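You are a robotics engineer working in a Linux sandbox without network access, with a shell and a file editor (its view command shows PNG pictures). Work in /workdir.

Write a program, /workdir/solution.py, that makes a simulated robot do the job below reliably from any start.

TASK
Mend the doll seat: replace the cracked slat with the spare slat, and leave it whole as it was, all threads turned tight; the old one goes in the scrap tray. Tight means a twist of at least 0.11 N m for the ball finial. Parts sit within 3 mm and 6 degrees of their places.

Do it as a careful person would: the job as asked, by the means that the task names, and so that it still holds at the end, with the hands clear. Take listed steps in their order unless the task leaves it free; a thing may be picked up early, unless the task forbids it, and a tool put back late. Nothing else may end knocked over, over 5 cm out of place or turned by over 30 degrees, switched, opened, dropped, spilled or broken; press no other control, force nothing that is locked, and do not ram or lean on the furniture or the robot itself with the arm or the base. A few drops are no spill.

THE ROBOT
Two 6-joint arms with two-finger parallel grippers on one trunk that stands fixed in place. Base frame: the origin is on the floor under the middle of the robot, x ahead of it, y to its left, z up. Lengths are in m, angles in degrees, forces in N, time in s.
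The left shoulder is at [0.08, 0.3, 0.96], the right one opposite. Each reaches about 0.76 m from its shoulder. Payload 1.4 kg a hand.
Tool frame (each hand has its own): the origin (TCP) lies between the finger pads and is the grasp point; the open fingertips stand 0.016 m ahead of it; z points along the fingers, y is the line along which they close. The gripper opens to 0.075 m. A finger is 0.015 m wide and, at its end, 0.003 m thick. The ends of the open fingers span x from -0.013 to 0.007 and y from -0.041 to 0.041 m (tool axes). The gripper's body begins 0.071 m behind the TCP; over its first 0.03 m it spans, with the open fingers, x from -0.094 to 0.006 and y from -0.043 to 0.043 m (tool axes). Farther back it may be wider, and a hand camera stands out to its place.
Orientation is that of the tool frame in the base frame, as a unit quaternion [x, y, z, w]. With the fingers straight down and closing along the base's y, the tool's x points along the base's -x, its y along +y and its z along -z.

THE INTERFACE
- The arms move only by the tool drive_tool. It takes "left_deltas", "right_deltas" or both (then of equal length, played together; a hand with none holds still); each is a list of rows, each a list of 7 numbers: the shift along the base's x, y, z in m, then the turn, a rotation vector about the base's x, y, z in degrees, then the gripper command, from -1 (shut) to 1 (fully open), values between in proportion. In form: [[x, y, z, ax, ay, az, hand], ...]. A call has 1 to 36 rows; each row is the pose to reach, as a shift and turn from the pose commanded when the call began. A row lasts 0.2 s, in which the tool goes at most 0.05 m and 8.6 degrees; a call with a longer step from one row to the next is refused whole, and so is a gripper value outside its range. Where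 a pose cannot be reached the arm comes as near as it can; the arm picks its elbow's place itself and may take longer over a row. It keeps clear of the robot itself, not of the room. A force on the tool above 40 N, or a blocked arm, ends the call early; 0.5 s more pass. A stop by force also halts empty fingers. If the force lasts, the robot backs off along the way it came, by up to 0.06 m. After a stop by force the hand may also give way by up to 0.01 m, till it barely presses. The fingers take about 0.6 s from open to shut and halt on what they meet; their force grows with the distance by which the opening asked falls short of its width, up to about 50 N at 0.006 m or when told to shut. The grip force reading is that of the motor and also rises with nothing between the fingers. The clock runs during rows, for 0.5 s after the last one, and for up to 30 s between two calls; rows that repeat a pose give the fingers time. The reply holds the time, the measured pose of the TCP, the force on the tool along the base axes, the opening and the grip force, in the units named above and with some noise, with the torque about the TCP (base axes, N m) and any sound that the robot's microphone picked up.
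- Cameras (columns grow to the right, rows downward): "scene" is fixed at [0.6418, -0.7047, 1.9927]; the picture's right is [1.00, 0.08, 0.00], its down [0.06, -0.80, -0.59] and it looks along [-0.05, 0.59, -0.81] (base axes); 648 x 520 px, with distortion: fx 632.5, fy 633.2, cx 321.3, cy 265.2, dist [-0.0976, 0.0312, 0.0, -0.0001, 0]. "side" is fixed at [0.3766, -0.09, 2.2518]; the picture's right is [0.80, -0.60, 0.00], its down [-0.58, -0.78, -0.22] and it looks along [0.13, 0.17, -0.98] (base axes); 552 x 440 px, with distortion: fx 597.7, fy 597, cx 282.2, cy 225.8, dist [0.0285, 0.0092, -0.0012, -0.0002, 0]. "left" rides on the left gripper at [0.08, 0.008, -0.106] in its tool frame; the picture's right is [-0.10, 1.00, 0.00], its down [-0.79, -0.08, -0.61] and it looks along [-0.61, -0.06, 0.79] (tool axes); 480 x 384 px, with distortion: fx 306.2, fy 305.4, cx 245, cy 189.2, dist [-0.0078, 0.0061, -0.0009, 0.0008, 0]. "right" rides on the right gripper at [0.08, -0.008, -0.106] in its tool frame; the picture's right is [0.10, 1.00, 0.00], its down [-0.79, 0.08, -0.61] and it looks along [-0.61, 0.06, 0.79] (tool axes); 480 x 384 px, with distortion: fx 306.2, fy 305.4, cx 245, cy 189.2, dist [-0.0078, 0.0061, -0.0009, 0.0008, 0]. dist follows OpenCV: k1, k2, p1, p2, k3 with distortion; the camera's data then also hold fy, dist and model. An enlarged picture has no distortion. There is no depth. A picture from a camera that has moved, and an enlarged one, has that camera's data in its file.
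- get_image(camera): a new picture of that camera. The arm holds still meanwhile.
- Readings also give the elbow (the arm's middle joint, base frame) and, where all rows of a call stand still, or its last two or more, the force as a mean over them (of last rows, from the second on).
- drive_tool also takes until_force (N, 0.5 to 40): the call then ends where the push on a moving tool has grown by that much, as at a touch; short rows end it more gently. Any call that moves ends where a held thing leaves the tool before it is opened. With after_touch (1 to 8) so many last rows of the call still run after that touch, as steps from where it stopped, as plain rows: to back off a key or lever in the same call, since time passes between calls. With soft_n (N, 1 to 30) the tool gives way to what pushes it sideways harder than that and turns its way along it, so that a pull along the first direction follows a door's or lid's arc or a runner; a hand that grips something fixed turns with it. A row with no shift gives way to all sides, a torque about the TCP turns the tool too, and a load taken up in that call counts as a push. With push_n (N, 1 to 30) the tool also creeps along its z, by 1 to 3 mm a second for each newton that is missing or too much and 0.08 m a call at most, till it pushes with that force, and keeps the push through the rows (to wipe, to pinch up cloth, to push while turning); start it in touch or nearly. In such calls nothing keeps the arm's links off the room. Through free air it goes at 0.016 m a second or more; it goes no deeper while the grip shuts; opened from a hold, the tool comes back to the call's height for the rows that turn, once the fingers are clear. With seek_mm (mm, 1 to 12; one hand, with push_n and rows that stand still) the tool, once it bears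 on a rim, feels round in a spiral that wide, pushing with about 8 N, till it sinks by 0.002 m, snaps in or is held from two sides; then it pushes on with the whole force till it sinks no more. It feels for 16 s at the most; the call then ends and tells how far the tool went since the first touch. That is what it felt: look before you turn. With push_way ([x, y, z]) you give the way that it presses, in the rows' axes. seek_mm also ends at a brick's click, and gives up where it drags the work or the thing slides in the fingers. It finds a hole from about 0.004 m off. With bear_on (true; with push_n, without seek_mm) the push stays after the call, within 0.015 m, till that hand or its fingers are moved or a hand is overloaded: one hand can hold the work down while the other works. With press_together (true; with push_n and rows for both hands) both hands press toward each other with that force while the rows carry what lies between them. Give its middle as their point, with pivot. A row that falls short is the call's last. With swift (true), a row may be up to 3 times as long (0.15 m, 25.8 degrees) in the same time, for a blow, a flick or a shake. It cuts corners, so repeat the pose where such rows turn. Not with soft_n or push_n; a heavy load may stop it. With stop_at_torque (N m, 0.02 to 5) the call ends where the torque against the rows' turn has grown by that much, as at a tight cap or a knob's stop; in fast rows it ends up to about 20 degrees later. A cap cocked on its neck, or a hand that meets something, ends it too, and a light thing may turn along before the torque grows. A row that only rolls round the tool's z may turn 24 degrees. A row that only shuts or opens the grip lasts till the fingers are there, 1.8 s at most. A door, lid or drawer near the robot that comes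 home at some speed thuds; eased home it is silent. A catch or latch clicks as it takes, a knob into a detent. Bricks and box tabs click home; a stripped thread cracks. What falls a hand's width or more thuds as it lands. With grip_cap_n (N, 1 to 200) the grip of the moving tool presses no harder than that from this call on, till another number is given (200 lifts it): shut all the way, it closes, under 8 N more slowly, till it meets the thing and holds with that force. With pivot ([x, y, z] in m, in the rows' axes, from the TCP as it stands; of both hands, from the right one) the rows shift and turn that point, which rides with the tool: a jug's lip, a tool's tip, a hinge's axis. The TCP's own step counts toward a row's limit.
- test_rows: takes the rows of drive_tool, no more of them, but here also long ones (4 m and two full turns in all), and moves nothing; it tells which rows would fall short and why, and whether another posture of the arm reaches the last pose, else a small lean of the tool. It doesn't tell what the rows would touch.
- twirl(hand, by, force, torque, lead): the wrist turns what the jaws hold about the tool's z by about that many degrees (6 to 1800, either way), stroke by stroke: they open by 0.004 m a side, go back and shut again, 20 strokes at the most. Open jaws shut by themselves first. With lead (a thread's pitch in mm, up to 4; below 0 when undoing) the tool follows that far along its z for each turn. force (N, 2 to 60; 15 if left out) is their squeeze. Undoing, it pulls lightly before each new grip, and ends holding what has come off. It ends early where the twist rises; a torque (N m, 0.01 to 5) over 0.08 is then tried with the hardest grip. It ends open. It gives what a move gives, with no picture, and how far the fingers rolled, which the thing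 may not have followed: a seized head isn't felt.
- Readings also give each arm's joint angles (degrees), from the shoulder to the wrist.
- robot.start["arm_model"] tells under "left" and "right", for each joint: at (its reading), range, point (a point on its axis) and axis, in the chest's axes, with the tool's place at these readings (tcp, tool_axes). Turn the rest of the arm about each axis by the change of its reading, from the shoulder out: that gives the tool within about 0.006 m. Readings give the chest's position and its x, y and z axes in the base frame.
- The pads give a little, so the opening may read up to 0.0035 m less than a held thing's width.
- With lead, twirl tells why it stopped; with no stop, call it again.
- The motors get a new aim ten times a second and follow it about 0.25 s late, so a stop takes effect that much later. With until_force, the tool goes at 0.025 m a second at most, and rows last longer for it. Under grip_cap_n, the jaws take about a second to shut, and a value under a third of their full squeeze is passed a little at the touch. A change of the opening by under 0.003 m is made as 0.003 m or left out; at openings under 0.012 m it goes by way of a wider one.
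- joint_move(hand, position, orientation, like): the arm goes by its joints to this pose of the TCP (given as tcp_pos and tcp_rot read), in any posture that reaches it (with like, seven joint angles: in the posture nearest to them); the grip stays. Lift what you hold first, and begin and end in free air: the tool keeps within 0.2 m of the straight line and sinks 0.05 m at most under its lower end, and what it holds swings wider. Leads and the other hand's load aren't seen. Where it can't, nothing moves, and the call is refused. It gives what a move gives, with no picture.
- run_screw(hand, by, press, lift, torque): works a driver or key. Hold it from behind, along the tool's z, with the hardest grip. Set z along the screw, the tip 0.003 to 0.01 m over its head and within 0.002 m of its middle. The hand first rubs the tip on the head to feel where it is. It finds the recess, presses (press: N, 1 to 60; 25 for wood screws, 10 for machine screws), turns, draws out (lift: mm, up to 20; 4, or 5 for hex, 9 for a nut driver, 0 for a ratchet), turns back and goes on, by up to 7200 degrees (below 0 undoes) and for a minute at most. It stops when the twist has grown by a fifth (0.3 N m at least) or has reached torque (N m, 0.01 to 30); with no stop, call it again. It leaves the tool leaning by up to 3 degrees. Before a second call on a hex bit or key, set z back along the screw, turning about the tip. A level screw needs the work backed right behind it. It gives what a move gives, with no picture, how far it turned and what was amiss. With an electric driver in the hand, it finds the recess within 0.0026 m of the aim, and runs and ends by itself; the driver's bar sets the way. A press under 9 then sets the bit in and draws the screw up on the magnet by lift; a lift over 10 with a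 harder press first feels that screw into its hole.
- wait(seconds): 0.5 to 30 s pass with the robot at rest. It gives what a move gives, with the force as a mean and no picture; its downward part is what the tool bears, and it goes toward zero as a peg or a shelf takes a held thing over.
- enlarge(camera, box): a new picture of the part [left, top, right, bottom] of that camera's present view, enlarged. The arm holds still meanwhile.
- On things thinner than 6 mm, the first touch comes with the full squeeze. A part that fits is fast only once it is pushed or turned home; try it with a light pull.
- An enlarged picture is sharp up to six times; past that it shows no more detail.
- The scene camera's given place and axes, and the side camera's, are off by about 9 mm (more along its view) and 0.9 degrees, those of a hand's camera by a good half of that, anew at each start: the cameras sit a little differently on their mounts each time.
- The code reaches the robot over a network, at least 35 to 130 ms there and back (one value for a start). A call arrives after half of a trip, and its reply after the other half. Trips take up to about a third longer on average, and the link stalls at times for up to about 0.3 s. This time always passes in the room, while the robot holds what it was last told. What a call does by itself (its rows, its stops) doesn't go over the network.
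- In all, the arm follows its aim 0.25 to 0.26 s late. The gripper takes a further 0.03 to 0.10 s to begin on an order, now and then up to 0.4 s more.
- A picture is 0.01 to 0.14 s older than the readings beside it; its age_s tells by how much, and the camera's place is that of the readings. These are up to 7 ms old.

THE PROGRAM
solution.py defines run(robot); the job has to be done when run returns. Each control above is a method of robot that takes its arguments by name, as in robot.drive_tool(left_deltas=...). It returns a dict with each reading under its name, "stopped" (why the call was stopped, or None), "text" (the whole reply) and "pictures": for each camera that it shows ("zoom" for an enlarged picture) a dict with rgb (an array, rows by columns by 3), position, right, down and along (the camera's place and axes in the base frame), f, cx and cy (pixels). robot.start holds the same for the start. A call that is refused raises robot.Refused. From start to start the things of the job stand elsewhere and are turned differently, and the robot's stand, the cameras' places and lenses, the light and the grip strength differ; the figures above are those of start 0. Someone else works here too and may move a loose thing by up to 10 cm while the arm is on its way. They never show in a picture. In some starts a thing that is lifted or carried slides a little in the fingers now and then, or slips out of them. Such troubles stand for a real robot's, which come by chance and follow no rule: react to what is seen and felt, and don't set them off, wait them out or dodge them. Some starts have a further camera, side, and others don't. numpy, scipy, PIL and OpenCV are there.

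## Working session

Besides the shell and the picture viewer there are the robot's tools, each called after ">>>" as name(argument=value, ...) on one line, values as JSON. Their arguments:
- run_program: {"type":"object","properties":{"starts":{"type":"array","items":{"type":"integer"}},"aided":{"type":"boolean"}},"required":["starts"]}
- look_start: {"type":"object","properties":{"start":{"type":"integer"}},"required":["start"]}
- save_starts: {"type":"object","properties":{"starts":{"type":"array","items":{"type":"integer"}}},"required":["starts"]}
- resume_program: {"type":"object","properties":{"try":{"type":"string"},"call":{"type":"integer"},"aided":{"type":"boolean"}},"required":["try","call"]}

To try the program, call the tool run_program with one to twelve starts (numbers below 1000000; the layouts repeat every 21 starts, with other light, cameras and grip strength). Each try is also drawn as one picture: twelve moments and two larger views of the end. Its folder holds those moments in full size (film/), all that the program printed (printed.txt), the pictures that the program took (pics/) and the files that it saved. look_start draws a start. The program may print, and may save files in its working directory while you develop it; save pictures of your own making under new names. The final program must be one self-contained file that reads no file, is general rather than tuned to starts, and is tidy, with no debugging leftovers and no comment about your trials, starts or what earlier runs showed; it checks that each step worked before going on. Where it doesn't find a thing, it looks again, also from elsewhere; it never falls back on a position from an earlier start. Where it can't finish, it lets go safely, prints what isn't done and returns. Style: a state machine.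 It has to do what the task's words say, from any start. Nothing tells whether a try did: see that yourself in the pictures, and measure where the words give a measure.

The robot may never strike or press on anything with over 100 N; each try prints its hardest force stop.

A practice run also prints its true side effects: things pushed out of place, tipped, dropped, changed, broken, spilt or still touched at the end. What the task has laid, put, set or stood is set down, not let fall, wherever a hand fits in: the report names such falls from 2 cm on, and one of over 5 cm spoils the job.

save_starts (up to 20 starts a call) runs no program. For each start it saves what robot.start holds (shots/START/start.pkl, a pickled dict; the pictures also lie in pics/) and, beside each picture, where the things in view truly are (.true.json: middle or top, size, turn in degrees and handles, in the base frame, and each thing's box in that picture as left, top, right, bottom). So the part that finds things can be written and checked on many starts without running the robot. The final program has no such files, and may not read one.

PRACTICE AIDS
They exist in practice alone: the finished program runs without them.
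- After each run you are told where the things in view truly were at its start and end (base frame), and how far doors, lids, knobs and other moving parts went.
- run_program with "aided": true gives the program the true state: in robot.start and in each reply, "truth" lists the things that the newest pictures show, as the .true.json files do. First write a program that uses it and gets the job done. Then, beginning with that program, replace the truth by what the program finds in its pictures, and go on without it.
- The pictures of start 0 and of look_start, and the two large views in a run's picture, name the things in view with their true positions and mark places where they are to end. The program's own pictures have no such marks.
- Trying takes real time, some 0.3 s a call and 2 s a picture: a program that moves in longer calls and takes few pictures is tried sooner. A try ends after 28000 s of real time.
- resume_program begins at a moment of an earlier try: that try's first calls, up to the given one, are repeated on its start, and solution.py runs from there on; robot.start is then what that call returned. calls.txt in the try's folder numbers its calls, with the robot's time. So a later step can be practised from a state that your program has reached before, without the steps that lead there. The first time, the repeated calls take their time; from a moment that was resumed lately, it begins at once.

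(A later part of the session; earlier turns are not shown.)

```bash
cd /workdir/dev; sed -n 1,420p p6_work.py
```

```text
# ---------------------------------------------------------------- working with one hand

TIGHT, THREAD_RATE = 0.23, 0.013    # the twist aimed for, in N m, and its rise for each degree
HARD, GENTLE = 50, 20               # the usual grip, and the one for a thread that runs freely, in N
PRESS = 20                          # the push that keeps the seat from turning along, in N
EASY = 10                           # degrees left to the joints' limits that count as ample
MARGIN = 0.018                      # how much wider than a part the fingers open
DOWN = np.array([0.0, 0.0, -1.0])
FANNED = 0, 30, -30, 60, -60, 90, -90   # the camera's headings, from straight away from the shoulder


def azimuth(arm, position):
    out = position - arm.chain.points[0]
    return np.arctan2(out[1], out[0]) / DEG


def foot_heading(frame):
    """The way in which the foot of a finial points that has fallen over."""
    return np.arctan2(-frame[1, 2], -frame[0, 2]) / DEG


def likely_stud(spots, depths, slant):
    """Where a stud most likely is, by how deep its tip came into the mouth of a finial that landed at these spots."""
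    x, y = np.meshgrid(np.arange(-5, 6, 0.1), np.arange(-1, 1.05, 0.1))
    cost = (x / slant - 0.4) ** 2 / 0.7 ** 2 + y ** 2 / 0.25 ** 2
    for spot, depth in zip(spots / MM, depths / MM):
        off = np.hypot(x - spot[0], y - spot[1])
        cost += np.minimum((depth - np.clip(1.2 - 0.65 * off, 0, 1)) ** 2 / 0.35 ** 2, 4) + 3 * np.exp(-4 * off ** 2)
    return np.array([x.flat[cost.argmin()], y.flat[cost.argmin()]]) * MM


class Stroke:
    """A turn of the hand about the upright through the ball between its fingers, as far as the arm can go."""

    def __init__(self, arm, ball, angle, pull):
        grasp = arm.tool
        centre = carry(grasp, carry(inverse(grasp), ball) * [1, 0, 1])
        self.arm, self.sense, self.done = arm, np.sign(angle), 0.0
        self.angles, self.path = [0.0], [arm.joints()]
        for part in np.linspace(0, 1, int(abs(angle) / 2.5) + 2)[1:]:
            axis = shift(*centre + part * (pull + [0, 0, PITCH * angle / 360])) @ turn(z=part * angle)
            angles = arm.angles_for(axis @ shift(*-centre) @ grasp, self.path[-1])
            if arm.chain.room(angles) < 0.5:
                break
            self.angles.append(part * abs(angle))
            self.path.append(angles)
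        if self.angles[-1] < abs(angle) / 4:
            raise Trouble(f"the {arm.side} arm has no room to turn")

    @property
    def finished(self):
        return abs(self.done) >= self.angles[-1]

    def advance(self, angle, force, ease=False):
        """Turn on by so many degrees at the most while pressing with this force; gives the twist felt."""
        begin = abs(self.done)
        end = min(begin + abs(angle), self.angles[-1])
        marks = np.linspace(begin, end, int((end - begin) / 7.4) + 2)
        path = np.transpose([np.interp(marks, self.angles, joint) for joint in np.transpose(self.path)])
        self.arm.bear(path, force, ease)
        self.done = self.sense * end
        return self.arm.reading("moment")[2]


class Worker:
    """What one hand can do with the parts, checked by its camera."""

    def __init__(self, arm, scene, rest):
        self.arm, self.scene, self.rest_view = arm, scene, rest
        self.focus = None

    @property
    def load(self):
        """The part in this hand, if any."""
        return next(iter(self.scene.held(self.arm)), None)

    def has_slipped(self):
        return self.load is not None and self.arm.opening < 0.35 * self.load.width(self.load.grip)

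    def look(self, *details, blur=8.0, loose=None):
        if self.has_slipped():
            raise Trouble(f"the {self.load.name} has slipped out of the fingers")
        return self.scene.look(self.arm, self.focus, details, blur, loose)

    def tool_for(self, body, goal):
        """The tool pose that takes this body, which goes with the hand, to the goal."""
        return goal @ inverse(body.world) @ self.arm.body.world

    # ---- getting about

    def leaned(self, tool, floor=0.0):
        """This pose, leaned outward till the arm reaches it and lifted till the fingers and their load clear a floor."""
        arm, load = self.arm, self.load
        out = turn(z=azimuth(arm, tool[:3, 3]))
        inward = np.sign(wrap(heading(out) - heading(tool) - 180))
        hanging = [np.array([[0, 0, 0.02], [-0.095, 0, -0.055], [0.106, 0, -0.097]])]
        hanging = np.concatenate(hanging + [carry(load.local, solid.points) for solid in (load.shape if load else ())])
        for room, yaw, lean in product((3, 0), (0, 10, 25), range(0, 60, 3)):
            frame = out @ turn(y=-lean) @ inverse(out) @ turn(z=inward * yaw) @ pose(matrix=tool[:3, :3])
            frame[:3, 3] = *tool[:2, 3], max(tool[2, 3], floor - carry(frame, hanging)[:, 2].min())
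            if arm.room(frame) > room:
                return frame
        raise Trouble(f"the {arm.side} arm cannot reach {tool[:3, 3].round(3)}")

    def aloft(self, tool):
        """A pose over this one, clear of the trunk, from which the hand and its load pass over the seat."""
        out = (tool[:3, 3] - self.arm.chain.points[0]) * [1, 1, 0]
        return self.leaned(shift(*out * max(0.0, 0.23 / np.linalg.norm(out) - 1)) @ tool, SEAT_TOP + 0.025)

    def fly(self, goal):
        """Go up, and across by the joints to a pose over the goal."""
        arm = self.arm
        path = arm.plan([self.aloft(arm.tool)], 0.12)
        over = arm.angles_for(self.aloft(goal))
        count = int(np.abs(over - path[-1]).max() / (6 * DEG)) + 1
        arm.go(path + list(np.linspace(path[-1], over, count + 1)[1:]))
        arm.anchor()

    def travel(self, goal, focus):
        """Come down to a pose that follows what the camera sees of the focus."""
        self.focus = focus
        self.fly(goal())
        self.look(blur=16.0)
        self.arm.move(self.leaned(goal()), speed=0.12)
        self.look(blur=12.0)

    def take_up(self, bearing, distance, height, yaw):
        """Go to a pose given round the shoulder."""
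        self.fly(shift(*self.arm.chain.points[0][:2], height) @ turn(z=bearing) @ shift(distance) @ fingers_down(yaw))

    def rest(self):
        self.take_up(*self.rest_view)

    def tour(self, views):
        """A picture from each of these poses."""
        shots = []
        for view in views:
            self.take_up(*view)
            shots.append(self.arm.shoot())
        return shots

    def align(self, body, goal, tolerance, reach=0.0, details=(), rise=1.5 * MM):
        """Bring the hand, or the part in it, to a pose that follows what the camera sees."""
        arm = self.arm
        for _ in range(14):
            miss = gap(body.world, goal())
            off, lean = np.linalg.norm(miss[:2]) + reach * abs(miss[5]), np.linalg.norm(miss[3:5]) / DEG
            note("align", mmdeg(miss))  # dev
            if off < tolerance and abs(miss[2]) < rise and lean < 2.0:
                return
            if off > 5 * MM or abs(miss[2]) > max(rise, 4 * MM) or lean > 2.0:
                arm.move(self.tool_for(body, goal()), speed=0.04)
            elif tilt(arm.tool) < 130:
                arm.nudge(arm.plan([self.tool_for(body, goal())], 1.0)[-1] - arm.joints())
            else:
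                arm.nudge(self.wrist_step(body, miss * [1, 1, 1, 0, 0, reach > 0], abs(miss[2]) > 0.7 * rise))
            self.look(*details, blur=5.0)
        if np.linalg.norm(gap(body.world, goal())[:3]) > tolerance + rise + 3 * MM:
            raise Trouble(f"the {arm.side} hand does not get where it should")

    def swing(self, body, drop):
        """The shift to the side that sinking by this much will take back."""
        way = self.arm.jacobian(body.world[:3, 3])[:3, 1]
        return shift(*way[:2] / way[2] * drop)

    def wrist_step(self, body, miss, with_shoulder=False):
        """The change of the wrist's joints that makes good a small miss in place and heading; the shoulder mends height."""
        rows, joints = ([0, 1, 2, 5], [1, 3, 4, 5]) if with_shoulder else ([0, 1, 5], [3, 4, 5])
        change = np.zeros(6)
        change[joints] = np.linalg.solve(self.arm.jacobian(body.world[:3, 3])[np.ix_(rows, joints)], miss[rows])
        return change / max(1.0, np.abs(change).max() / (5 * DEG))

    # ---- choosing grips and places

    def reach(self, grip, frames):
        """Degrees left to the joints' limits where the hand holds something in these poses by this grip."""
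        return min(self.arm.room(raised(frame @ grip, rise)) for frame in frames for rise in (0, 0.012))

    def suits(self, part, grip, frames):
        """Whether the hand reaches the part in these poses by this grip without touching anything else."""
        return self.reach(grip, frames) > 3 and all(
            self.scene.clearance(frame @ grip, part.width(grip) + MARGIN, ignore=[part]) > 2 * MM for frame in frames)

    def lifts(self, part, grip, frame):
        """Whether this grip takes the part off the table at this pose."""
        if not self.suits(part, grip, [frame, raised(frame, 0.03)]):
            return False
        try:
            return self.arm.permits([self.leaned(raised(frame @ grip, rise)) for rise in (0.2, 0.1, 0.05, 0)])
        except Trouble:
            return False

    def seat_grips(self, part, home):
        """The grips that take the part between this place in the seat and the seat's top, the easy ones first."""
        frames = part.course(self.scene.seat.world @ home)
        grips = [grip for grip in part.kind.grips if self.suits(part, grip, frames)]
        return sorted(grips, key=lambda grip: -min(EASY, self.reach(grip, frames)))

    def table_grips(self, part, frame):
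        """Grips for the part in this pose on the table: those that serve for what comes next, and makeshifts."""
        if part.kind is not FINIALS:
            if upright(frame):
                return [grip for home in part.homes for grip in self.seat_grips(part, home)], END_GRIPS
            return part.kind.edges[:6], part.kind.edges[6:]
        out = azimuth(self.arm, frame[:3, 3])
        if upright(frame):
            return [[ball_grip(out - heading(frame) + yaw, pitch) for pitch in pitches for yaw in FANNED]
                    for pitches in ([self.sweep(part)[0]], [0, 20, 34, 44])]
        foot, yaws = foot_heading(frame), (0, 20, -20, 40, -40, 180, 160, -160, 140, -140)
        if tilt(frame) > 150:
            foot, yaws = out, FANNED
        level = inverse(frame) @ about_ball(carry(frame, BALL), np.eye(4))
        grips = [level @ ball_grip(foot + yaw, pitch, 0.005) for pitch in (44, 36, 20, 0, -20, -35) for yaw in yaws]
        grips.sort(key=lambda grip: -round(tilt(grip)))
        end_to_end = [level @ turn(z=foot) @ shift(3.6 * MM) @ ball_grip(side * yaw, pitch, 0.006)
                      for yaw in (90, 70, 110) for pitch in (0, 15, -15, 30, -30) for side in (1, -1)]
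        return grips[:9], grips[9:] + end_to_end * bool(tilt(frame) < 130)

    def home_for(self, part):
        """The place in the seat, one or the other way round, to which the hand can take the part that it holds."""
        seat, homes = self.scene.seat.world, part.homes
        if part.kind is FINIALS:
            pitch, _, yaw = self.sweep(part)
            if part.grip[2, :3] @ fingers_down(0, pitch)[2, :3] < np.cos(15 * DEG):
                return None
            homes = [part.home @ turn(z=yaw - back + 180 - heading(seat) - heading(part.grip)) for back in (0, 10, 25)]
        return next((home for home in homes if self.suits(part, part.grip, part.course(seat @ home))), None)

    def places(self, part):
        """Poses in which the part in the hand could be set aside, the better ones first."""
        stand = self.scene.stand.world
        if part.kind is FINIALS:
            return self.finial_places(part.grip)
        lanes = [(x, y, 0) for y in (0.245, 0.2, 0.16) for x in (0.04, 0, 0.08)]
        if by_edges(part.grip):
            lanes += [(x, y, 0) for y in (0.3, 0.22, 0.1) for x in (0.04, 0.2)]
            return [stand @ shift(*lane) @ turn(z=yaw) @ part.kind.lying @ turn(z=sense)
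                    for lane in lanes for yaw in (0, 180, 30, 210) for sense in (0, 180)]
        lanes += [(x, y, STAND_TOP) for y in (0.127, -0.127) for x in (0, -0.02, 0.02)] + [(0.04, 0.29, 0)]
        return [stand @ shift(*lane) @ turn(z=sense) for lane in lanes for sense in (0, 180)]

    def finial_places(self, grip):
        """Where a finial stands, if need be set down a little askew; then where it lies with its foot to the far side."""
        aside = [(0.18, y, 0) for y in (0.19, 0.25)] + [(x, 0.31, 0) for x in (0.11, 0.04, -0.02)]
        rims = [(x, y, STAND_TOP) for x in (0.09, -0.09) for y in (0.06, 0, -0.06)]
        lanes = [(x, y, 0) for y in (0.27, 0.23, 0.19) for x in (0.11, 0.04, -0.03)]
        aside, rims, lanes = ([shift(*spot) @ turn(z=azimuth(self.arm, spot)) for spot in carry(self.scene.stand.world, group)]
                              for group in (aside, rims, lanes))

        def awkward(spot):
            distance = np.linalg.norm((spot[:3, 3] - self.arm.chain.points[0])[:2])
            to_the_end = carry(inverse(self.scene.stand.world), spot[:3, 3])[0] - TABLE_END
            return abs(distance - 0.42) + 0.1 * self.scene.on_stand(spot) + 0.8 * max(0.0, 0.25 - to_the_end)

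        spots = sorted(aside + rims, key=awkward) + lanes
        toward = turn(z=np.arctan2(grip[1, 2], grip[0, 2]) / DEG)
        stances = [np.eye(4), shift(z=2 * MM) @ toward @ turn(y=13) @ inverse(toward)] * bool(tilt(grip) > 115)
        standing = [spot @ turn(z=yaw + 180 - heading(stance @ grip)) @ stance
                    for stance in stances for spot in spots for yaw in FANNED]
        rests = [fingers_down(yaw, pitch) @ inverse(grip) for pitch in (-20, -10, 0, 10, 20, 30, 42) for yaw in FANNED]
        rests = sorted((rest for rest in rests if 72 < tilt(rest) < 158),
                       key=lambda rest: max(tilt(rest), 85) + abs(foot_heading(rest)) / 2)
        lying = [spot @ about_ball([0, 0, BALL_RADIUS], rest) for rest in rests for spot in aside + lanes]
        return [place for place in standing + lying if self.arm.ease(place @ grip) > 7]

    def free_places(self, part):
        """The places, roomy ones first, where the hand sets down its part and takes it again by a grip that serves."""
        scene = self.scene
        others = [thing for thing in scene.things if thing.status == PARKED and thing is not scene.stand]

        def rank(place):
            hand = hand_bodies(place @ part.grip, part.width(part.grip) + MARGIN) + [Body(place @ part.grip, FOREARM)]
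            room = clearance(hand + [Body(place, part.shape)], [scene.seat], 0.03)
            return np.digitize(tilt(place), (5, 30)), -int(room / 0.0149)

        for place in sorted(self.places(part), key=rank):
            apart = min(clearance([Body(place, part.shape)], [other]) - 0.015 * (other in scene.finials) for other in others)
            if (apart > 0.012 and self.lifts(part, part.grip, place)
                    and any(self.lifts(part, grip, place) for grip in self.table_grips(part, place)[0])):
                yield place

    def work_place(self):
        """Where the seat should stand for the work: where it is, unless the arm hardly gets over it there."""
        scene, seat = self.scene, self.scene.seat.world
        middle = shift(*carry(seat, SEAT_MIDDLE))
        inward = turn(z=azimuth(self.arm, seat[:3, 3]))[:3, 0]

        def ease(place):
            if clearance([Body(place, FRAME)], [scene.stand, scene.tray]) < 0.015 and place is not seat:
                return -90.0
            return min(EASY, *(max(self.reach(grip, part.course(place @ part.home)) for grip in part.kind.grips[:4])
                               for part in (scene.rail, scene.slats[0])))

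        steps = [(0.02, 0), (0.02, 10), (0.03, 18), (0.06, 18), (0.1, 18)]
        return max([seat] + [shift(*-way * inward) @ middle @ turn(z=yaw) @ inverse(middle) @ seat
                             for way, angle in steps for yaw in (angle, -angle)], key=ease)

    # ---- taking and setting down

    def examine(self, finial):
        """Look at a finial from close by and from several sides to see where it has come to rest, and how."""
        arm, scene, shots = self.arm, self.scene, []
        frame = about_ball(carry(finial.world, BALL), turn(z=azimuth(arm, finial.world[:3, 3])))
        arm.set_opening(FULL_OPENING)
        for yaw in (-45, 45, 0):
            hovers = (ball_grip(yaw, pitch, -distance) for distance in (0.04, 0.09, 0.2) for pitch in (0, 15, 30, 44))
            hover = next((hover for hover in hovers if self.lifts(finial, hover, frame)), None)
            if hover is not None:
                self.fly(frame @ hover)
                arm.move(frame @ hover, speed=0.12)
                shots.append(arm.shoot())
        if not shots:
            raise Trouble(f"the {finial.name} is out of reach")
        scene.lose(finial)
        dumpviews(arm, shots)  # dev
        if not scene.find_part(finial, shots):
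            raise Missing(finial)
        tr(arm.link, "finial")  # dev
        finial.unsure = False

    def close_on(self, part, grip):
        """Grip the part where it is."""
        arm, attitude = self.arm, part.world
        rolls = part.kind is FINIALS and not upright(attitude)

        def goal():
            return (about_ball(carry(part.world, BALL), attitude) if rolls else part.world) @ grip

        arm.set_opening(part.width(grip) + MARGIN)
        self.travel(lambda: raised(goal(), 0.03), part.landmark)
        self.align(arm.body, lambda: self.leaned(raised(goal(), 0.025)), 3 * MM, rise=8 * MM)
        arm.move(goal(), speed=0.05)
        self.look()
        if rolls:
            self.align(arm.body, goal, 2.0 * MM, rise=2.5 * MM)
        else:
            self.align(arm.body, goal, 1.0 * MM, 0.03)
        if by_edges(grip) and not rolls:
            arm.touch_down()
        self.clasp(part, grip)
        self.look()

    def clasp(self, part, grip, force=HARD):
        if abs(self.arm.close(force) - part.width(grip) + 1.5 * MM) > 3.5 * MM:
            raise Missing(part, "between the fingers")

    def take(self, part, grip):
        self.close_on(part, grip)
        self.hold(part)

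    def hold(self, part):
        part.hang(HELD, self.arm.body, GRIPPED)

    def measure(self, part):
        """Look closely at how the part lies in the fingers; gives the fit."""
        self.hold(part)
        fit = self.look(*self.details(part), loose=None if part.kind is FINIALS else part)
        self.hold(part)
        return fit

    @staticmethod
    def details(part):
        if part.kind is FINIALS:
            return [(part, (0, 0, 0.004), 4)]
        return [(part, (end * part.kind.reach, 0, 0.008), 3) for end in (-1, 1)]

    def glide(self, part, home, height, rocking):
        """Move an engaged part straight up or down to this height on the seat; rocking works it past a pinch."""
        now = self.scene.on_seat(part)[2, 3]
        heights = np.linspace(now, height, int(abs(height - now) / 0.003) * rocking + 2)[1:]
        leans = [turn(*carry(turn(z=90 * count), [1.8, 0, 0])) for count in range(len(heights) - 1)] + [np.eye(4)]
        goals = [self.scene.seat.world @ raised(home, height - home[2, 3]) @ lean for height, lean in zip(heights, leans)]
        self.arm.move(*[self.tool_for(part, goal) for goal in goals], speed=0.007 if rocking else 0.03)

    def draw_out(self, part):
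        """Lift the part in the hand straight off the seat; if the seat comes along, go back and rock the part."""
        scene, arm, jams = self.scene, self.arm, 0
        home = max(part.homes, key=lambda frame: frame[:3, 0] @ scene.on_seat(part)[:3, 0])
        if part.kind is FINIALS:
            home = part.home @ turn(z=heading(scene.on_seat(part)))
        while (height := scene.on_seat(part)[2, 3]) < STUD_TOP + 3 * MM:
            step = min(0.025 if jams else 0.035, STUD_TOP + 10 * MM - height)
            before = arm.tool, arm.error, arm.offset, scene.seat.local
            self.glide(part, home, height + step, jams > 0)
            try:
                rise = scene.apart(part, self.look(blur=12.0))[2, 3] - height
            except Missing:
                rise = 0.0
            note("out", round(rise * 1e3, 1), mmdeg(gap(home, scene.on_seat(part)))); tr(arm.link, part.name[-4:], "frame")  # dev
            if rise < 0.75 * step - 4 * MM:
                tool, arm.error, arm.offset, scene.seat.local = before
                arm.move(tool, speed=0.03)
                self.look(blur=12.0)
                self.measure(part)
                jams += 1
                if jams > 3:
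                    raise Trouble(f"the {part.name} does not come out")

    def lift(self):
        """Lift the part in the hand off the table."""
        self.arm.move(raised(self.arm.tool, 0.03), speed=0.04)
        fit = self.measure(self.load)
        if self.load.kind is FINIALS:
            self.scene.orient(self.load, fit)

    def set_down(self, part, place):
        """Put the part in the hand at this place and let go of it."""
        arm, stand = self.arm, self.scene.stand
        local = inverse(stand.world) @ place
        drop, tolerance = (0.007, 2.5 * MM) if self.scene.on_stand(place) else (0.02, 7 * MM)

        def poised():
            return self.swing(part, min(part.world[2, 3] - place[2, 3], drop + 2 * MM)) @ stand.world @ raised(local, drop)

        self.travel(lambda: self.tool_for(part, stand.world @ raised(local, 0.03)), stand)
        self.measure(part)
        arm.move(self.tool_for(part, poised()), speed=0.03)
        self.look()
```

```bash
cd /workdir/dev; sed -n 420,790p p6_work.py
```

```text
        self.look()
        self.align(part, poised, tolerance, part.kind.reach, rise=12 * MM)
        arm.touch_down()
        self.look()
        note("down", mmdeg(gap(stand.world @ local, part.world))); tr(arm.link, part.name[-4:])  # dev
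        if part.world[2, 3] - place[2, 3] > 0.022:
            raise Trouble(f"something is in the way of the {part.name}")
        arm.believe(raised(arm.tool, place[2, 3] - part.world[2, 3]), arm.joints())
        arm.body.place(arm.tool)
        self.let_go(part, self.scene.put_aside)

    def let_go(self, part, settle):
        """Open, rise off the part and see that it stays."""
        arm = self.arm
        arm.set_opening(arm.opening + MARGIN + 1.5 * MM)
        settle(part)
        self.focus = part.landmark
        arm.move(self.leaned(raised(arm.tool, 0.03)), speed=0.06)
        if not part.unsure:
            self.look()

    def lower_and_open(self, part):
        """Put the part down beside the stand, or in the tray, by touch alone."""
        arm, scene = self.arm, self.scene
        spot = carry(scene.stand.world, [0, 0.2, 0]) if arm.side == "left" else scene.tray.world[:3, 3]
        above = pose(spot, (turn(z=azimuth(arm, spot) + 180 - heading(arm.tool)) @ arm.tool)[:3, :3])
        self.fly(above)
        arm.move(self.leaned(above, TABLE + 0.045), speed=0.05)
        arm.touch_down(0.08)
        arm.set_opening(arm.opening + MARGIN)
        scene.lose(part)

    def lay_in_tray(self, slat):
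        """Set the slat in the hand down in the tray, whichever way up it is held."""
        arm, scene, tray = self.arm, self.scene, self.scene.tray
        rests = np.eye(4), UPSIDE_DOWN, slat.kind.lying, slat.kind.lying @ turn(z=180)
        rest = max(rests, key=lambda frame: tilt(frame @ slat.grip))

        def tool(place, height):
            return self.leaned(self.tool_for(slat, tray.world @ place), TABLE + height)

        def room(place):
            try:
                space = scene.clearance(tool(place, 0.016), slat.width(slat.grip) + MARGIN, [(slat, slat.grip)])
                in_view = arm.sees(tool(place, 0.05), tray.world[:3, 3])
            except Trouble:
                return -1.0
            return min(space, 0.012) + 0.008 * in_view - 0.1 * np.linalg.norm(place[:2, 3])

        out = turn(z=azimuth(arm, tray.world[:3, 3]) - heading(tray.world))
        spots = product((0, 0.02), (-0.015, 0, 0.015), (-105, -90, -75, -30, 0, 30, 75, 90, 105, 150, 180, 210))
        place = max((out @ shift(-back, side) @ turn(z=yaw) @ rest for back, side, yaw in spots), key=room)
        note("tray place", mmdeg(gap(rest, place)), room(place))  # dev
        self.travel(lambda: tool(place, 0.05), tray)
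        self.measure(slat)
        arm.move(tool(place, 0.012), speed=0.04)
        arm.touch_down()
        self.look()
        tr(arm.link, "crack")  # dev
        x, y, z = carry(inverse(tray.world) @ slat.world, [0, 0, 0.017])
        if abs(x) > 0.06 or abs(y) > 0.05 or z > 0.04:
            raise Trouble(f"the {slat.name} is not down in the tray")
        arm.set_opening(arm.opening + MARGIN + 4 * MM)
        slat.hang(SCRAPPED, None, None)
        arm.move(arm.tool @ shift(z=-0.015), self.leaned(raised(arm.tool @ shift(z=-0.03), 0.05)), speed=0.05)

    def take_over(self, part, grip):
        """Grip the part that the other hand holds out."""
        arm, self.focus = self.arm, part
        arm.set_opening(part.width(grip) + 2 * MARGIN)
        self.fly(part.world @ grip @ shift(z=-0.08))
        self.look(blur=24.0)
        for distance in (0.04, 0.0):
            arm.move(part.world @ grip @ shift(z=-distance), speed=0.05)
            self.look()
        self.align(arm.body, lambda: part.world @ grip, 3 * MM, rise=2.5 * MM)
        self.clasp(part, grip)
        self.look()
        self.hold(part)
        across = part.local[:3, 1] * np.sign(part.local[1, 1])
        between_pads = pose(matrix=rotation(np.cross(across, [0, 1, 0]))) @ part.local
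        part.place(shift(y=-between_pads[1, 3]) @ between_pads, arm.body, GRIPPED)

    def withdraw(self):
        """Open the empty hand a little more, back it off whatever it is near and take it to its rest."""
        arm = self.arm
        arm.set_opening(arm.opening + MARGIN * (1.0 if tilt(arm.tool) > 130 else 1.8))
        arm.move(self.leaned(arm.tool @ shift(z=-0.06)), speed=0.06)
        self.rest()

    def slide_seat(self, place):
        """Take the seat by its top rail and slide it to this place."""
        arm, scene, rail = self.arm, self.scene, self.scene.rail
        frames = [rail.world, place @ rail.home]
        grips = [grip for grip in SEAT_GRIPS if self.suits(rail, grip, frames[:1])]
        if not grips:
            raise Trouble("the seat is out of reach")
        self.close_on(rail, max(grips, key=lambda grip: min(EASY, self.reach(grip, frames))))
        riding = inverse(arm.tool) @ scene.seat.world
        arm.move(raised(place @ inverse(riding), 1 * MM), speed=0.02)
        arm.relax()
        now = arm.tool @ riding
        scene.seat.place(on_table(*now[:2, 3], heading(now)), sigma=scene.seat.sigma)
        self.let_go(rail, scene.put_home)
        tr(arm.link, "frame")  # dev

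    # ---- looking the seat over

    def face_seat(self, choice):
        """Look at the seat's back from one of the sides that the arm reaches; gives the fit with an enlargement."""
        arm, seat = self.arm, self.scene.seat
        middle = shift(*carry(seat.world, [0, 0, 0.118]))
        tools = [middle @ fingers_down(heading(seat.world) + side + askew, 25) @ shift(0.017, 0, -0.15)
                 for askew in (0, -20, 20, -35, 35) for side in (-90, 90)]
        tools = [tool for tool in tools if arm.room(tool) > 8] or tools
        self.focus = seat
        self.fly(tools[choice % len(tools)])
        self.look(blur=16.0)
        return self.look((seat, (0, 0, 0.118), 2.5))

    # ---- putting parts into the seat

    def enter(self, part, home):
        """Start the bar in the hand into its grooves or on to its studs."""
        arm, scene, kind = self.arm, self.scene, part.kind
        away = turn(z=180 * (part.grip[0, 0] > 0))
        clear = STUD_TOP - kind.entry + 0.007

        def over(height, cocked=np.eye(4)):
            frame = raised(home, kind.entry + height - home[2, 3])
            return scene.seat.world @ frame @ away @ cocked @ inverse(away)

        def ends(in_hand=None):
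            """How high over the entry the part's two ends are, or would be if it lay like this in the hand."""
            frame = part.world if in_hand is None else arm.body.world @ in_hand
            return carry(inverse(over(0)) @ frame, [(-kind.reach, 0, 0), (kind.reach, 0, 0)])[:, 2]

        def poised(x, y):
            return self.swing(part, ends().min()) @ over(0.003, shift(x * MM, y * MM) @ kind.lead)

        self.travel(lambda: self.tool_for(part, over(clear + 0.007)), scene.seat)
        self.measure(part)
        for offset in kind.offsets:
            self.align(part, lambda: over(clear), 1.5 * MM, kind.reach, rise=3 * MM)
            arm.move(self.tool_for(part, over(0.004, kind.lead)), speed=0.02)
            self.look(*self.details(part))
            self.align(part, partial(poised, *offset), 0.3 * MM, kind.reach, self.details(part))
            push, untouched = np.zeros(6), part.local
            if kind is SLATS:
                arm.sink(ends().min() + 4.5 * MM)
                self.measure(part)
                note("half", mmdeg(gap(over(0), part.world)), ends() * 1e3); tr(arm.link, part.name[-4:], "frame")  # dev
                push = self.wrist_step(part, np.r_[(part.world @ away)[:3, 0] * 5 * MM, 0, 0, 0])
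            arm.sink(ends().max() + 7 * MM, push)
            self.measure(part)
            note("sunk", offset, mmdeg(gap(np.eye(4), inverse(over(0) @ away) @ part.world @ away)), ends() * 1e3); tr(arm.link, part.name[-4:], "frame")  # dev
            note("rigid", ends(untouched) * 1e3)  # dev
            if ends().max() < -3.5 * MM and ends(untouched).mean() < -4 * MM:
                return
            arm.move(raised(arm.tool, 0.008), speed=0.02)
            arm.move(self.tool_for(part, over(clear)), speed=0.02)
            self.measure(part)
        raise Trouble(f"the {part.name} does not go in")

    def perch(self, finial, home):
        """Set the finial on its stud: each time that it lands on the stud's tip, see how far off it is and hop over."""
        arm, scene, landings, sights = self.arm, self.scene, [], []
        away = turn(z=heading(finial.grip) + 180)

        def over(height):
            return scene.seat.world @ raised(home, STUD_TOP + height - home[2, 3]) @ away

        def poised():
            return self.swing(finial, 0.007) @ over(0.008) @ shift(0, 2 * MM) @ inverse(away)

        self.travel(lambda: self.tool_for(finial, raised(poised(), 0.008)), scene.seat)
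        self.measure(finial)
        self.align(finial, poised, 1.2 * MM, rise=2.5 * MM)
        for _ in range(7):
            arm.touch_down()
            self.measure(finial)
            eye, foot = carry(inverse(over(0)), [carry(arm.body.world, arm.mount[:3, 3]), finial.world[:3, 3]])
            slant = (foot - eye)[:2] / (eye - foot)[2]
            landings.append(arm.joints())
            sights.append(foot[:2] + slant * foot[2])
            levels = np.array([carry(arm.forward(angles)[0], finial.local[:3, 3])[2] for angles in landings])
            depths = np.maximum(np.percentile(levels, 80) - levels, 0)
            spots = sights + depths[:, None] * slant
            aim = likely_stud(spots, depths, slant[0])
            note("PECK", foot * 1e3, "spot", spots[-1] * 1e3, "cot %.2f drop %.2f" % (slant[0], 1e3 * depths[-1]), "next", aim * 1e3); tr(arm.link, "finial", "frame")  # dev
            caught = len(sights) > 2 and np.ptp(sights[-3:], axis=0).max() < 0.5 * MM and sights[-1][0] < -2 * MM * slant[0]
            if abs(foot[1]) < 1.2 * MM and (caught or depths[-1] > 1.8 * MM):
                return
            arm.nudge(np.eye(6)[1] * 4.5 * MM / arm.jacobian(finial.world[:3, 3])[2, 1])
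            arm.nudge(self.wrist_step(finial, np.r_[over(0)[:3, :2] @ (aim - spots[-1]), 0, 0, 0]))
        raise Trouble(f"the {finial.name} does not go on its stud")

    def slide_home(self, part, home):
        """Lower the entered part to its place and let go of it."""
        arm, scene = self.arm, self.scene
        stalls = 0
        while (height := scene.on_seat(part)[2, 3]) > home[2, 3] + 7 * MM:
            step = min(0.03, height - home[2, 3] - 2 * MM)
            self.glide(part, home, height - step, stalls > 0)
            self.look(blur=10.0)
            note("home", mmdeg(gap(home, scene.on_seat(part)))); tr(arm.link, part.name[-4:], "frame")  # dev
            if height - scene.on_seat(part)[2, 3] < step / 4:
                stalls += 1
                if stalls > 2:
                    raise Trouble(f"the {part.name} sticks on its way down")
                arm.move(raised(arm.tool, 0.005), speed=0.02)
                self.measure(part)
        arm.touch_down()
        self.look()
        note("home", mmdeg(gap(home, scene.on_seat(part)))); tr(arm.link, part.name[-4:], "frame")  # dev
        if scene.on_seat(part)[2, 3] - home[2, 3] > 8 * MM:
            raise Trouble(f"the {part.name} sticks short of its place")
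        self.let_go(part, scene.put_home)

    # ---- threads

    def sweep(self, finial):
        """The pitch of the hand that gives the longest stroke round this finial, with the stroke's two headings."""
        arm, seat, best = self.arm, self.scene.seat.world, None
        frames = [shift(*raised(seat @ finial.home, rise)[:3, 3]) for rise in (0, 0.018)]
        middle = azimuth(arm, frames[0][:3, 3])
        for pitch in (0, 10, 20, 30, 36):
            half = 0
            while half < 85 and all(arm.ease(frame @ ball_grip(middle + side * (half + 5), pitch), 45) > 5
                                    for frame in frames for side in (-1, 0, 1)):
                half += 5
            if best is None or half > best[0] + 5:
                best = half, pitch
            if half >= 80:
                break
        return best[1], middle - best[0], middle + best[0]

    def surround(self, finial, sense):
        """Bring the open fingers about the ball, ready for a stroke in this sense; gives the stroke's angle."""
        arm, scene = self.arm, self.scene
        pitch, *ends = self.sweep(finial)
        if ends[1] - ends[0] < 30:
            raise Trouble(f"the {finial.name} is out of reach")
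        yaw = ends[0] if sense > 0 else ends[1]

        def round_ball(angle):
            return shift(*finial.world[:3, 3]) @ ball_grip(angle, pitch)

        if np.linalg.norm(arm.tool[:3, 3] - carry(finial.world, BALL)) > 0.02:
            arm.set_opening(0.04)
            self.travel(lambda: raised(round_ball(yaw), 0.03), scene.seat)
        else:
            arm.set_opening(0.037)
            out = azimuth(arm, finial.world[:3, 3])
            now = out + wrap(heading(arm.tool) + 180 - out)
            arm.move(*map(round_ball, np.linspace(now, yaw, int(abs(now - yaw) / 7.4) + 2)[1:]))
            self.look()
        self.align(arm.body, lambda: round_ball(yaw), 2.0 * MM, rise=3.0 * MM)
        note("height", round(finial.local[2, 3] * 1e3, 2), round(finial.undone * 1e3, 2), pitch, round(ends[1] - ends[0])); tr(arm.link, "finial", "frame")  # dev
        return sense * (ends[1] - ends[0])

    def stroke(self, finial, angle, force):
        """Grip the finial for a turn, which also draws the seat back if it has wandered."""
        self.clasp(finial, np.eye(4), force)
        pull = (carry(self.scene.work_place, finial.home[:3, 3]) - finial.world[:3, 3]) * [1, 1, 0]
        length = np.clip(np.linalg.norm(pull) - 2.5 * MM, 0, (6 if 1 * MM < finial.undone < THREAD - 1.5 * MM else 3) * MM)
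        length *= finial.undone > 0.3 * MM
        return Stroke(self.arm, carry(finial.world, BALL), angle, pull * length / (np.linalg.norm(pull) + 1e-9))

    def steadying(self, finial):
        """The push on a finial that keeps the seat from turning along: down, and inward so that all legs bear."""
        inward = (carry(self.scene.seat.world, SEAT_MIDDLE) - finial.world[:3, 3]) * [1, 1, 0]
        return PRESS * (DOWN + 0.15 * inward / np.linalg.norm(inward))

    def turned(self, finial, angle):
        """Book a turn of the finial along its thread."""
        finial.undone += PITCH * angle / 360
        lowest = finial.home[2, 3]
        self.scene.put_home(finial, np.clip(finial.local[2, 3] + PITCH * angle / 360, lowest, lowest + THREAD))

    def unscrew(self, finial):
        """Turn the finial off its stud; ends with it in the hand."""
        for _ in range(100):
            angle = self.surround(finial, 1)
            still_on = 360 * (THREAD - 0.22 * MM - finial.undone) / PITCH
            if 15 < still_on < angle < still_on + 100:
                angle = still_on
            stroke = self.stroke(finial, angle, HARD if finial.tight else GENTLE)
            if finial.tight:
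                stroke.advance(0.5, self.steadying(finial))
                stroke.advance(20, self.steadying(finial))
                finial.tight = False
            stroke.advance(angle, 2 * DOWN, ease=True)
            self.turned(finial, stroke.done)
            if finial.undone > THREAD - 0.5 * MM and self.comes_off(finial):
                return self.clasp(finial, finial.grip)
            finial.tight = finial.undone > THREAD + 0.2 * MM
            if finial.undone > 1.7 * THREAD:
                break
        finial.undone = THREAD / 2
        raise Trouble(f"the {finial.name} does not come off")

    def comes_off(self, finial):
        """Whether the gripped finial is off its thread; if it may be, a small lift shows whether the seat stays behind."""
        arm, scene, lowest = self.arm, self.scene, finial.home[2, 3]
        self.look()
        before, begin = finial.local[2, 3], arm.tool
        for _ in range(2):
            self.measure(finial)
        seen = scene.on_seat(finial)[2, 3] - lowest
        aside = (finial.world[:3, 3] - carry(scene.seat.world, finial.home[:3, 3])) @ (arm.tool @ arm.mount)[:3, 0]
        note("seen", round(finial.undone * 1e3, 2), mmdeg(gap(finial.home, scene.on_seat(finial)))[:3], round(aside * 1e3, 1)); tr(arm.link, "finial", "frame")  # dev
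        if finial.undone > THREAD - 0.18 * MM or seen > THREAD + 2.2 * MM or abs(aside) > 1.6 * MM:
            arm.move(raised(arm.tool, 0.008), speed=0.02)
            height = scene.apart(finial, self.look(*self.details(finial), blur=12.0))[2, 3] - lowest
            note("lift", round(height * 1e3, 1)); tr(arm.link, "finial", "frame")  # dev
            if height > min(seen + 3 * MM, THREAD + 5 * MM):
                return True
            arm.move(begin, speed=0.02)
        scene.put_home(finial, before)
        return False

    def start_thread(self, finial):
        """Give the entered finial its first turn before the fingers leave it."""
        self.scene.put_home(finial, finial.home[2, 3] + THREAD)
        finial.undone = THREAD
        _, *ends = self.sweep(finial)
        stroke = self.stroke(finial, ends[0] - ends[1], GENTLE)
        stroke.advance(ends[1] - ends[0], 4 * DOWN, ease=True)
        self.turned(finial, stroke.done)
        if self.comes_off(finial):
            raise Trouble(f"the {finial.name} has not caught on its thread")

    def screw(self, finial):
        """Turn the finial down its stud till it is tight, and leave it."""
        while finial.undone > 1.0 * MM:
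            angle = max(self.surround(finial, -1), -360 * (finial.undone - 0.9 * MM) / PITCH)
            stroke = self.stroke(finial, angle, GENTLE)
            stroke.advance(angle, 4 * DOWN, ease=True)
            self.turned(finial, stroke.done)
        angles, idle = self.idle_twist(finial)
        while not finial.tight:
            if finial.undone < -4 * MM:
                raise Trouble(f"the {finial.name} does not get tight")
            stroke, felt = self.stroke(finial, self.surround(finial, -1), HARD), [0.0]
            while not stroke.finished and not finial.tight:
                twist = stroke.advance(np.clip((TIGHT - felt[-1]) / THREAD_RATE * 0.7, 2.5, 12), self.steadying(finial))
                felt.append(twist - np.interp(-stroke.done, angles, idle))
                finial.tight = min(felt[-2:]) > 0.85 * TIGHT and felt[-1] > TIGHT
            note("felt", round(stroke.done), np.array(felt[1:]))  # dev
            self.arm.relax()
            self.turned(finial, stroke.done)
        self.let_go(finial, self.scene.put_home)
        tr(self.arm.link, "finial", "frame")  # dev

    def idle_twist(self, finial):
        """What the wrist's own friction reads along a stroke with open fingers, by angle."""
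        angle = self.surround(finial, -1)
        stroke, readings = Stroke(self.arm, carry(finial.world, BALL), angle, np.zeros(3)), []
        while not stroke.finished:
            twist = stroke.advance(12, np.zeros(3))
            readings.append((-stroke.done, twist))
        note("idle", np.array(readings)[:, 1])  # dev
        return np.transpose(readings)
```

```bash
cd /workdir/dev; cat p7_job.py; cat e26.py; ls /workdir /workdir/dev/bak1* -d; ls /workdir
```

```text
# ---------------------------------------------------------------- the job

# Where the hands look from: bearing and distance from the shoulder, height, heading of the camera.
LEFT_VIEWS = [(40, 0.34, 0.98, 0), (38, 0.33, 1.02, -95), (20, 0.28, 1.03, -55), (-20, 0.27, 1.03, 0),
              (-15, 0.30, 1.02, 95), (20, 0.36, 1.02, 110)]
MORE_LEFT_VIEWS = [(35, 0.42, 1.03, 60), (30, 0.50, 1.05, -70), (5, 0.42, 1.05, 10), (-20, 0.50, 1.05, 80),
                   (-35, 0.38, 1.03, -20), (-30, 0.33, 1.0, -130)]
RIGHT_VIEWS = [(30, 0.42, 1.0, 10), (20, 0.36, 1.0, 0), (35, 0.42, 1.0, 30), (15, 0.38, 1.0, 50)]
MORE_RIGHT_VIEWS = [(5, 0.42, 1.05, -10), (40, 0.48, 1.05, 70), (45, 0.48, 1.05, -20)]
LEFT_REST, RIGHT_REST = (40, 0.34, 1.0, 0), (0, 0.3, 1.0, 0)
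MOST_FAILURES, MOST_VISITS = 5, 12


def pick(options, choice):
    """One of the first few options, another for each new attempt; None if there are none."""
    options = list(islice(options, choice + 1))
    return options[choice % len(options)] if options else None


class Job:
    """The state machine: what is known of the parts decides which state comes next."""

    def __init__(self, robot):
        self.link = Link(robot)
        self.scene = Scene([Arm(self.link, side) for side in ("left", "right")])
        self.left, self.right = (Worker(arm, self.scene, rest) for arm, rest in zip(self.scene.arms, (LEFT_REST, RIGHT_REST)))
        self.cracked = self.seat_place = None
        self.upset = self.inspected = False
        self.failures, self.visits, self.attempt = Counter(), Counter(), 0

    def run(self):
        while (step := self.next_step()) and self.failures[step] < MOST_FAILURES and self.visits[step] < MOST_VISITS:
            if stop_here(self, step): return  # dev
            self.perform(step)
        if step:
            self.give_up()
        left_over = self.left_over()
        print("Not done: " + "; ".join(left_over) if left_over else "Done: the seat is mended.")

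    def perform(self, step):
        """Go through one state; trouble in it leads to recover, and then to another attempt."""
        state, *arguments = step
        self.attempt = self.failures[step]
        self.scene.leeway = 6 * MM * self.attempt
        self.visits[step] += 1
        try:
            state(*arguments)
            del self.failures[step]
        except (Trouble, np.linalg.LinAlgError) as trouble:
            print(f"{state.__name__}: {trouble}")
            log("TROUBLE", NOW[0], state.__name__, repr(trouble)[:150], [f.name for f in traceback.extract_tb(trouble.__traceback__)][1:])  # dev
            self.failures[step] += 1
            self.upset = True
            if isinstance(trouble, Missing) and trouble.thing.status != HELD:
                self.scene.lose(trouble.thing)

    def next_step(self):
        """The state that is due, with the part that it is about; None once all is done."""
        scene = self.scene
        if self.upset:
            return self.recover,
        if scene.lost:
            return self.search, scene.lost[0]
        if self.cracked is None:
            return self.find_crack,
        for worker in (self.left, self.right):
            if worker.load:
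                return self.state_for_load(worker), worker.load
        if scene.work_place is None:
            return self.draw_near,
        if self.cracked.status != SCRAPPED:
            for part in [*self.in_the_way(), self.cracked]:
                if part.status == SEATED:
                    return self.remove, part
            return self.fetch, self.cracked
        if to_do := self.to_do():
            part, seated = to_do[0], [other for other in self.order() if other.status == SEATED]
            if part.kind is FINIALS:
                return self.tighten if part in seated else self.fetch, part
            return (self.remove, seated[-1]) if seated and seated[-1] in to_do else (self.fetch, part)
        if self.displaced():
            return self.put_back,
        return None if self.inspected else (self.inspect,)

    def state_for_load(self, worker):
        """What is to be done with the part in this hand."""
        part = worker.load
        if worker is self.right:
            return self.scrap if part is self.cracked else self.hand_over
        if part.kind is not FINIALS and by_edges(part.grip):
            return self.hand_over if part.grip[2, 1] > 0 else self.park
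        if part is self.cracked:
            return self.hand_over
        due = self.cracked.status == SCRAPPED and part is self.to_do()[0]
        return self.fit if due and worker.home_for(part) is not None else self.park

    def order(self):
        """The parts of the mended seat in the order in which they go in."""
        scene = self.scene
        return [*(scene.spare if slat is self.cracked else slat for slat in scene.slats), scene.rail, *scene.finials[::-1]]

    def to_do(self):
        """The same, from the first that is not yet in its place."""
        return list(dropwhile(lambda part: part.at_home and part.tight, self.order()))

    def in_the_way(self):
        """The parts that must come off before the cracked slat, in that order."""
        scene = self.scene
        return [*scene.finials, scene.rail, *scene.slats[:scene.slats.index(self.cracked):-1]]

    def displaced(self):
        """Whether the seat stands well off the place where it was found."""
        miss = gap(self.scene.seat.world @ shift(*SEAT_MIDDLE), self.seat_place @ shift(*SEAT_MIDDLE))
        return np.linalg.norm(miss[:2]) > 0.028 or abs(miss[5]) > 16 * DEG

    def left_over(self):
        """What is not done, in words."""
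        if self.cracked is None:
            return ["the cracked slat has not been found, so the seat is as it was"]
        parts = [part for part in self.scene.parts if part is not self.cracked]
        return (["the cracked slat is not in the scrap tray"] * (self.cracked.status != SCRAPPED)
                + [f"the {part.name} is not in its place" for part in parts if not part.at_home]
                + [f"the {part.name} is not tight" for part in parts if not part.tight]
                + ["the seat is not back where it stood"] * bool(self.displaced()))

    # ---- states

    def search(self, _):
        """Look over the table with both hands for whatever has no known place; from more sides on a new attempt."""
        scene, first = self.scene, self.seat_place is None
        more = self.attempt > 0 or not first
        left = self.left.tour(LEFT_VIEWS + MORE_LEFT_VIEWS * more)
        self.left.rest()
        right = self.right.tour(RIGHT_VIEWS + MORE_RIGHT_VIEWS * (self.attempt > 0))
        self.right.rest()
        dumpshots(self, left + right)  # dev
        for shots in (left, right):
            if first and not shots[0].arm.calibrated:
                shots[0].arm.calibrate(shots)
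        seat_lost = not scene.seat.known
        for thing, shots in ((scene.stand, left), (scene.seat, left), (scene.tray, right)):
            if not thing.known and not scene.find(thing, shots if first and not more else left + right):
                raise Missing(thing)
        if scene.stand.world[:2, 1] @ (scene.stand.world[:2, 3] - self.left.arm.chain.points[0][:2]) < 0:
            scene.stand.place(scene.stand.local @ turn(z=180), sigma=scene.stand.sigma)
        if first:
            for blur in (20.0, 10.0):
                scene.adjust(left + right, blur)
            scene.finials.sort(key=lambda part: np.linalg.norm(part.world[:3, 3] - self.left.arm.chain.points[0]))
            self.seat_place = scene.seat.world
            scene.spare.last_seen, scene.spare.stray = scene.stand.world[:2, 3], 0.16
        elif seat_lost:
            scene.work_place = None
        for part in scene.lost:
            if not scene.find_part(part, left + right):
                raise Missing(part)

    def find_crack(self):
        """See which slat has a line across its face."""
        scene = self.scene
        view = self.left.face_seat(self.attempt).views[-1]
        scores = [blemish(view, slat) for slat in scene.slats]
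        note("crack", np.array(scores))  # dev
        if max(scores) < (3 - 0.4 * self.attempt) * sorted(scores)[-2]:
            raise Trouble("no slat is plainly cracked")
        self.cracked = scene.slats[int(np.argmax(scores))]
        self.cracked.name, scene.spare.home = "cracked slat", self.cracked.home

    def draw_near(self):
        """Bring the seat within easy reach."""
        scene = self.scene
        place = self.left.work_place()
        if scene.rail.at_home and not np.allclose(place, scene.seat.world):
            self.left.slide_seat(place)
        scene.work_place = scene.seat.world

    def remove(self, part):
        """Take a part off the seat."""
        if part.kind is FINIALS:
            self.left.unscrew(part)
        else:
            grip = pick(self.left.seat_grips(part, part.home), self.attempt)
            if grip is None:
                raise Trouble(f"the {part.name} is out of reach")
            self.left.take(part, grip)
        self.left.draw_out(part)

    def park(self, part):
        """Set the part in the left hand aside."""
        place = pick(self.left.free_places(part), 3 * self.attempt)
        if place is None:
            raise Trouble(f"there is no room for the {part.name}")
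        note("place", mmdeg(gap(np.eye(4), inverse(self.scene.stand.world) @ place)))  # dev
        self.left.set_down(part, place)

    def fetch(self, part):
        """Pick a part up from the table, by a grip that serves for the next step if there is one."""
        if part.unsure:
            self.left.examine(part)
        left, right, frame = self.left, self.right, part.world
        good, makeshift = left.table_grips(part, frame)
        options = [*product([left], good), *product([left], makeshift)]
        if part.kind is not FINIALS and not upright(frame):
            options = [*product([right], good + makeshift * (part is self.cracked)), *options]
        elif part is self.cracked:
            options = [*product([right], part.kind.grips), *options]
        option = pick((option for option in options if option[0].lifts(part, option[1], frame)), self.attempt)
        if option is None:
            raise Trouble(f"the {part.name} is out of reach")
        worker, grip = option
        note("fetch by", worker.arm.side, mmdeg(gap(fingers_down(), grip)))  # dev
        if worker is right:
            left.rest()
        worker.take(part, grip)
        worker.lift()

    def fit(self, part):
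        """Put the part in the left hand into the seat."""
        home = self.left.home_for(part)
        if part.kind is FINIALS:
            self.left.perch(part, home)
            self.left.start_thread(part)
        else:
            self.left.enter(part, home)
            self.left.slide_home(part, home)

    def tighten(self, finial):
        self.left.screw(finial)

    def hand_over(self, part):
        """Pass a slat or the rail, held flat between the shoulders, to the other hand."""
        giver, taker = (self.left, self.right) if self.left.load else (self.right, self.left)
        giver.focus = part
        giver.fly(self.meeting(part, giver, taker)[0] @ part.grip)
        giver.measure(part)
        taker.take_over(part, self.meeting(part, giver, taker)[1])
        giver.withdraw()
        taker.measure(part)
        taker.arm.forget(1.0)

    def meeting(self, part, giver, taker):
        """A pose of the part, over the table if that can be, and a grip on it for the hand that takes it."""
        grips = part.kind.under if taker is self.right else taker.table_grips(part, np.eye(4))[0] + part.kind.grips
        hand = hand_bodies(part.grip, part.width(part.grip) + 2 * MARGIN)
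        grips = [grip for grip in grips if clearance(hand_bodies(grip, part.width(grip) + 2 * MARGIN), hand) > 6 * MM]
        between = (self.scene.seat.world[:2, 3] + self.scene.tray.world[:2, 3]) / 2
        spots = [share * between + (1 - share) * np.array([0.4, 0]) for share in (0.7, 0.35, 0)]
        rolls = (-90,) if not by_edges(part.grip) else (-125, -110) if giver is self.left else (-55, -70)
        frames = [shift(*spot, 1.1) @ turn(z=yaw) @ turn(x=roll) @ turn(z=sense)
                  for spot in spots for roll in rolls for yaw in (0, 15, -15) for sense in (0, 180)]

        def ease(option):
            frame, grip = option
            return min(EASY, *(worker.arm.ease(frame @ tool @ shift(z=-back))
                               for worker, tool in ((giver, part.grip), (taker, grip)) for back in (0, 0.08)))

        options = [(frame, grip) for grip in grips for frame in frames]
        best = next((option for option in options if ease(option) >= EASY), None) or max(options, key=ease, default=None)
        if best is None or ease(best) < 3:
            raise Trouble(f"the hands find no way to pass the {part.name}")
        return best

    def scrap(self, slat):
        """Set the cracked slat down in the tray."""
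        self.right.lay_in_tray(slat)
        self.right.rest()

    def put_back(self):
        """Slide the seat back to where it was found."""
        self.left.slide_seat(self.seat_place)

    def inspect(self):
        """See that every part is down in its place, and take the hands clear."""
        for part in self.order():
            part.place(part.home, part.parent, spread(1, 1, 3, 1, 1, 1))
        fit = self.left.face_seat(self.attempt)
        note("inspect", [(part.name[:6], *fit.support(part), float(mmdeg(gap(part.home, part.local))[2])) for part in self.order()])  # dev
        for part in self.order():
            found, expected = fit.support(part)
            if found < 0.4 * expected - 4 or part.local[2, 3] - part.home[2, 3] > 4.5 * MM:
                raise Missing(part, "in its place")
            self.scene.put_home(part)
        self.left.rest()
        self.inspected = True

    def recover(self):
        """After trouble: see what the hands still hold, and get them clear of the seat and of each other."""
        scene = self.scene
        for worker in (self.left, self.right):
            if worker.load:
                worker.arm.close(HARD)
                if worker.has_slipped():
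                    scene.lose(worker.load)
            if not worker.load:
                worker.withdraw()
                worker.arm.forget(1.0)
        part = self.left.load
        if part and scene.engaged(part):
            self.left.focus = scene.seat
            if self.attempt < 2:
                self.left.measure(part)
                self.left.draw_out(part)
            else:
                self.left.let_go(part, partial(scene.put_home, height=scene.on_seat(part)[2, 3]))
        self.upset = False

    def give_up(self):
        """Set down whatever the hands hold and take them clear."""
        for worker, state in ((self.left, self.park), (self.right, self.scrap)):
            self.perform((self.recover,))
            for last_resort in (state, worker.lower_and_open):
                if worker.load:
                    self.perform((last_resort, worker.load))
        self.perform((self.recover,))


def run(robot):
    Job(robot).run()
def run(robot): drive(robot)
/workdir
/workdir/dev/bak10
/workdir/dev/bak11
/workdir/dev/bak12
__pycache__
bak13
bak14
dev
pics
runs
shots
solution.py
start0
v
```

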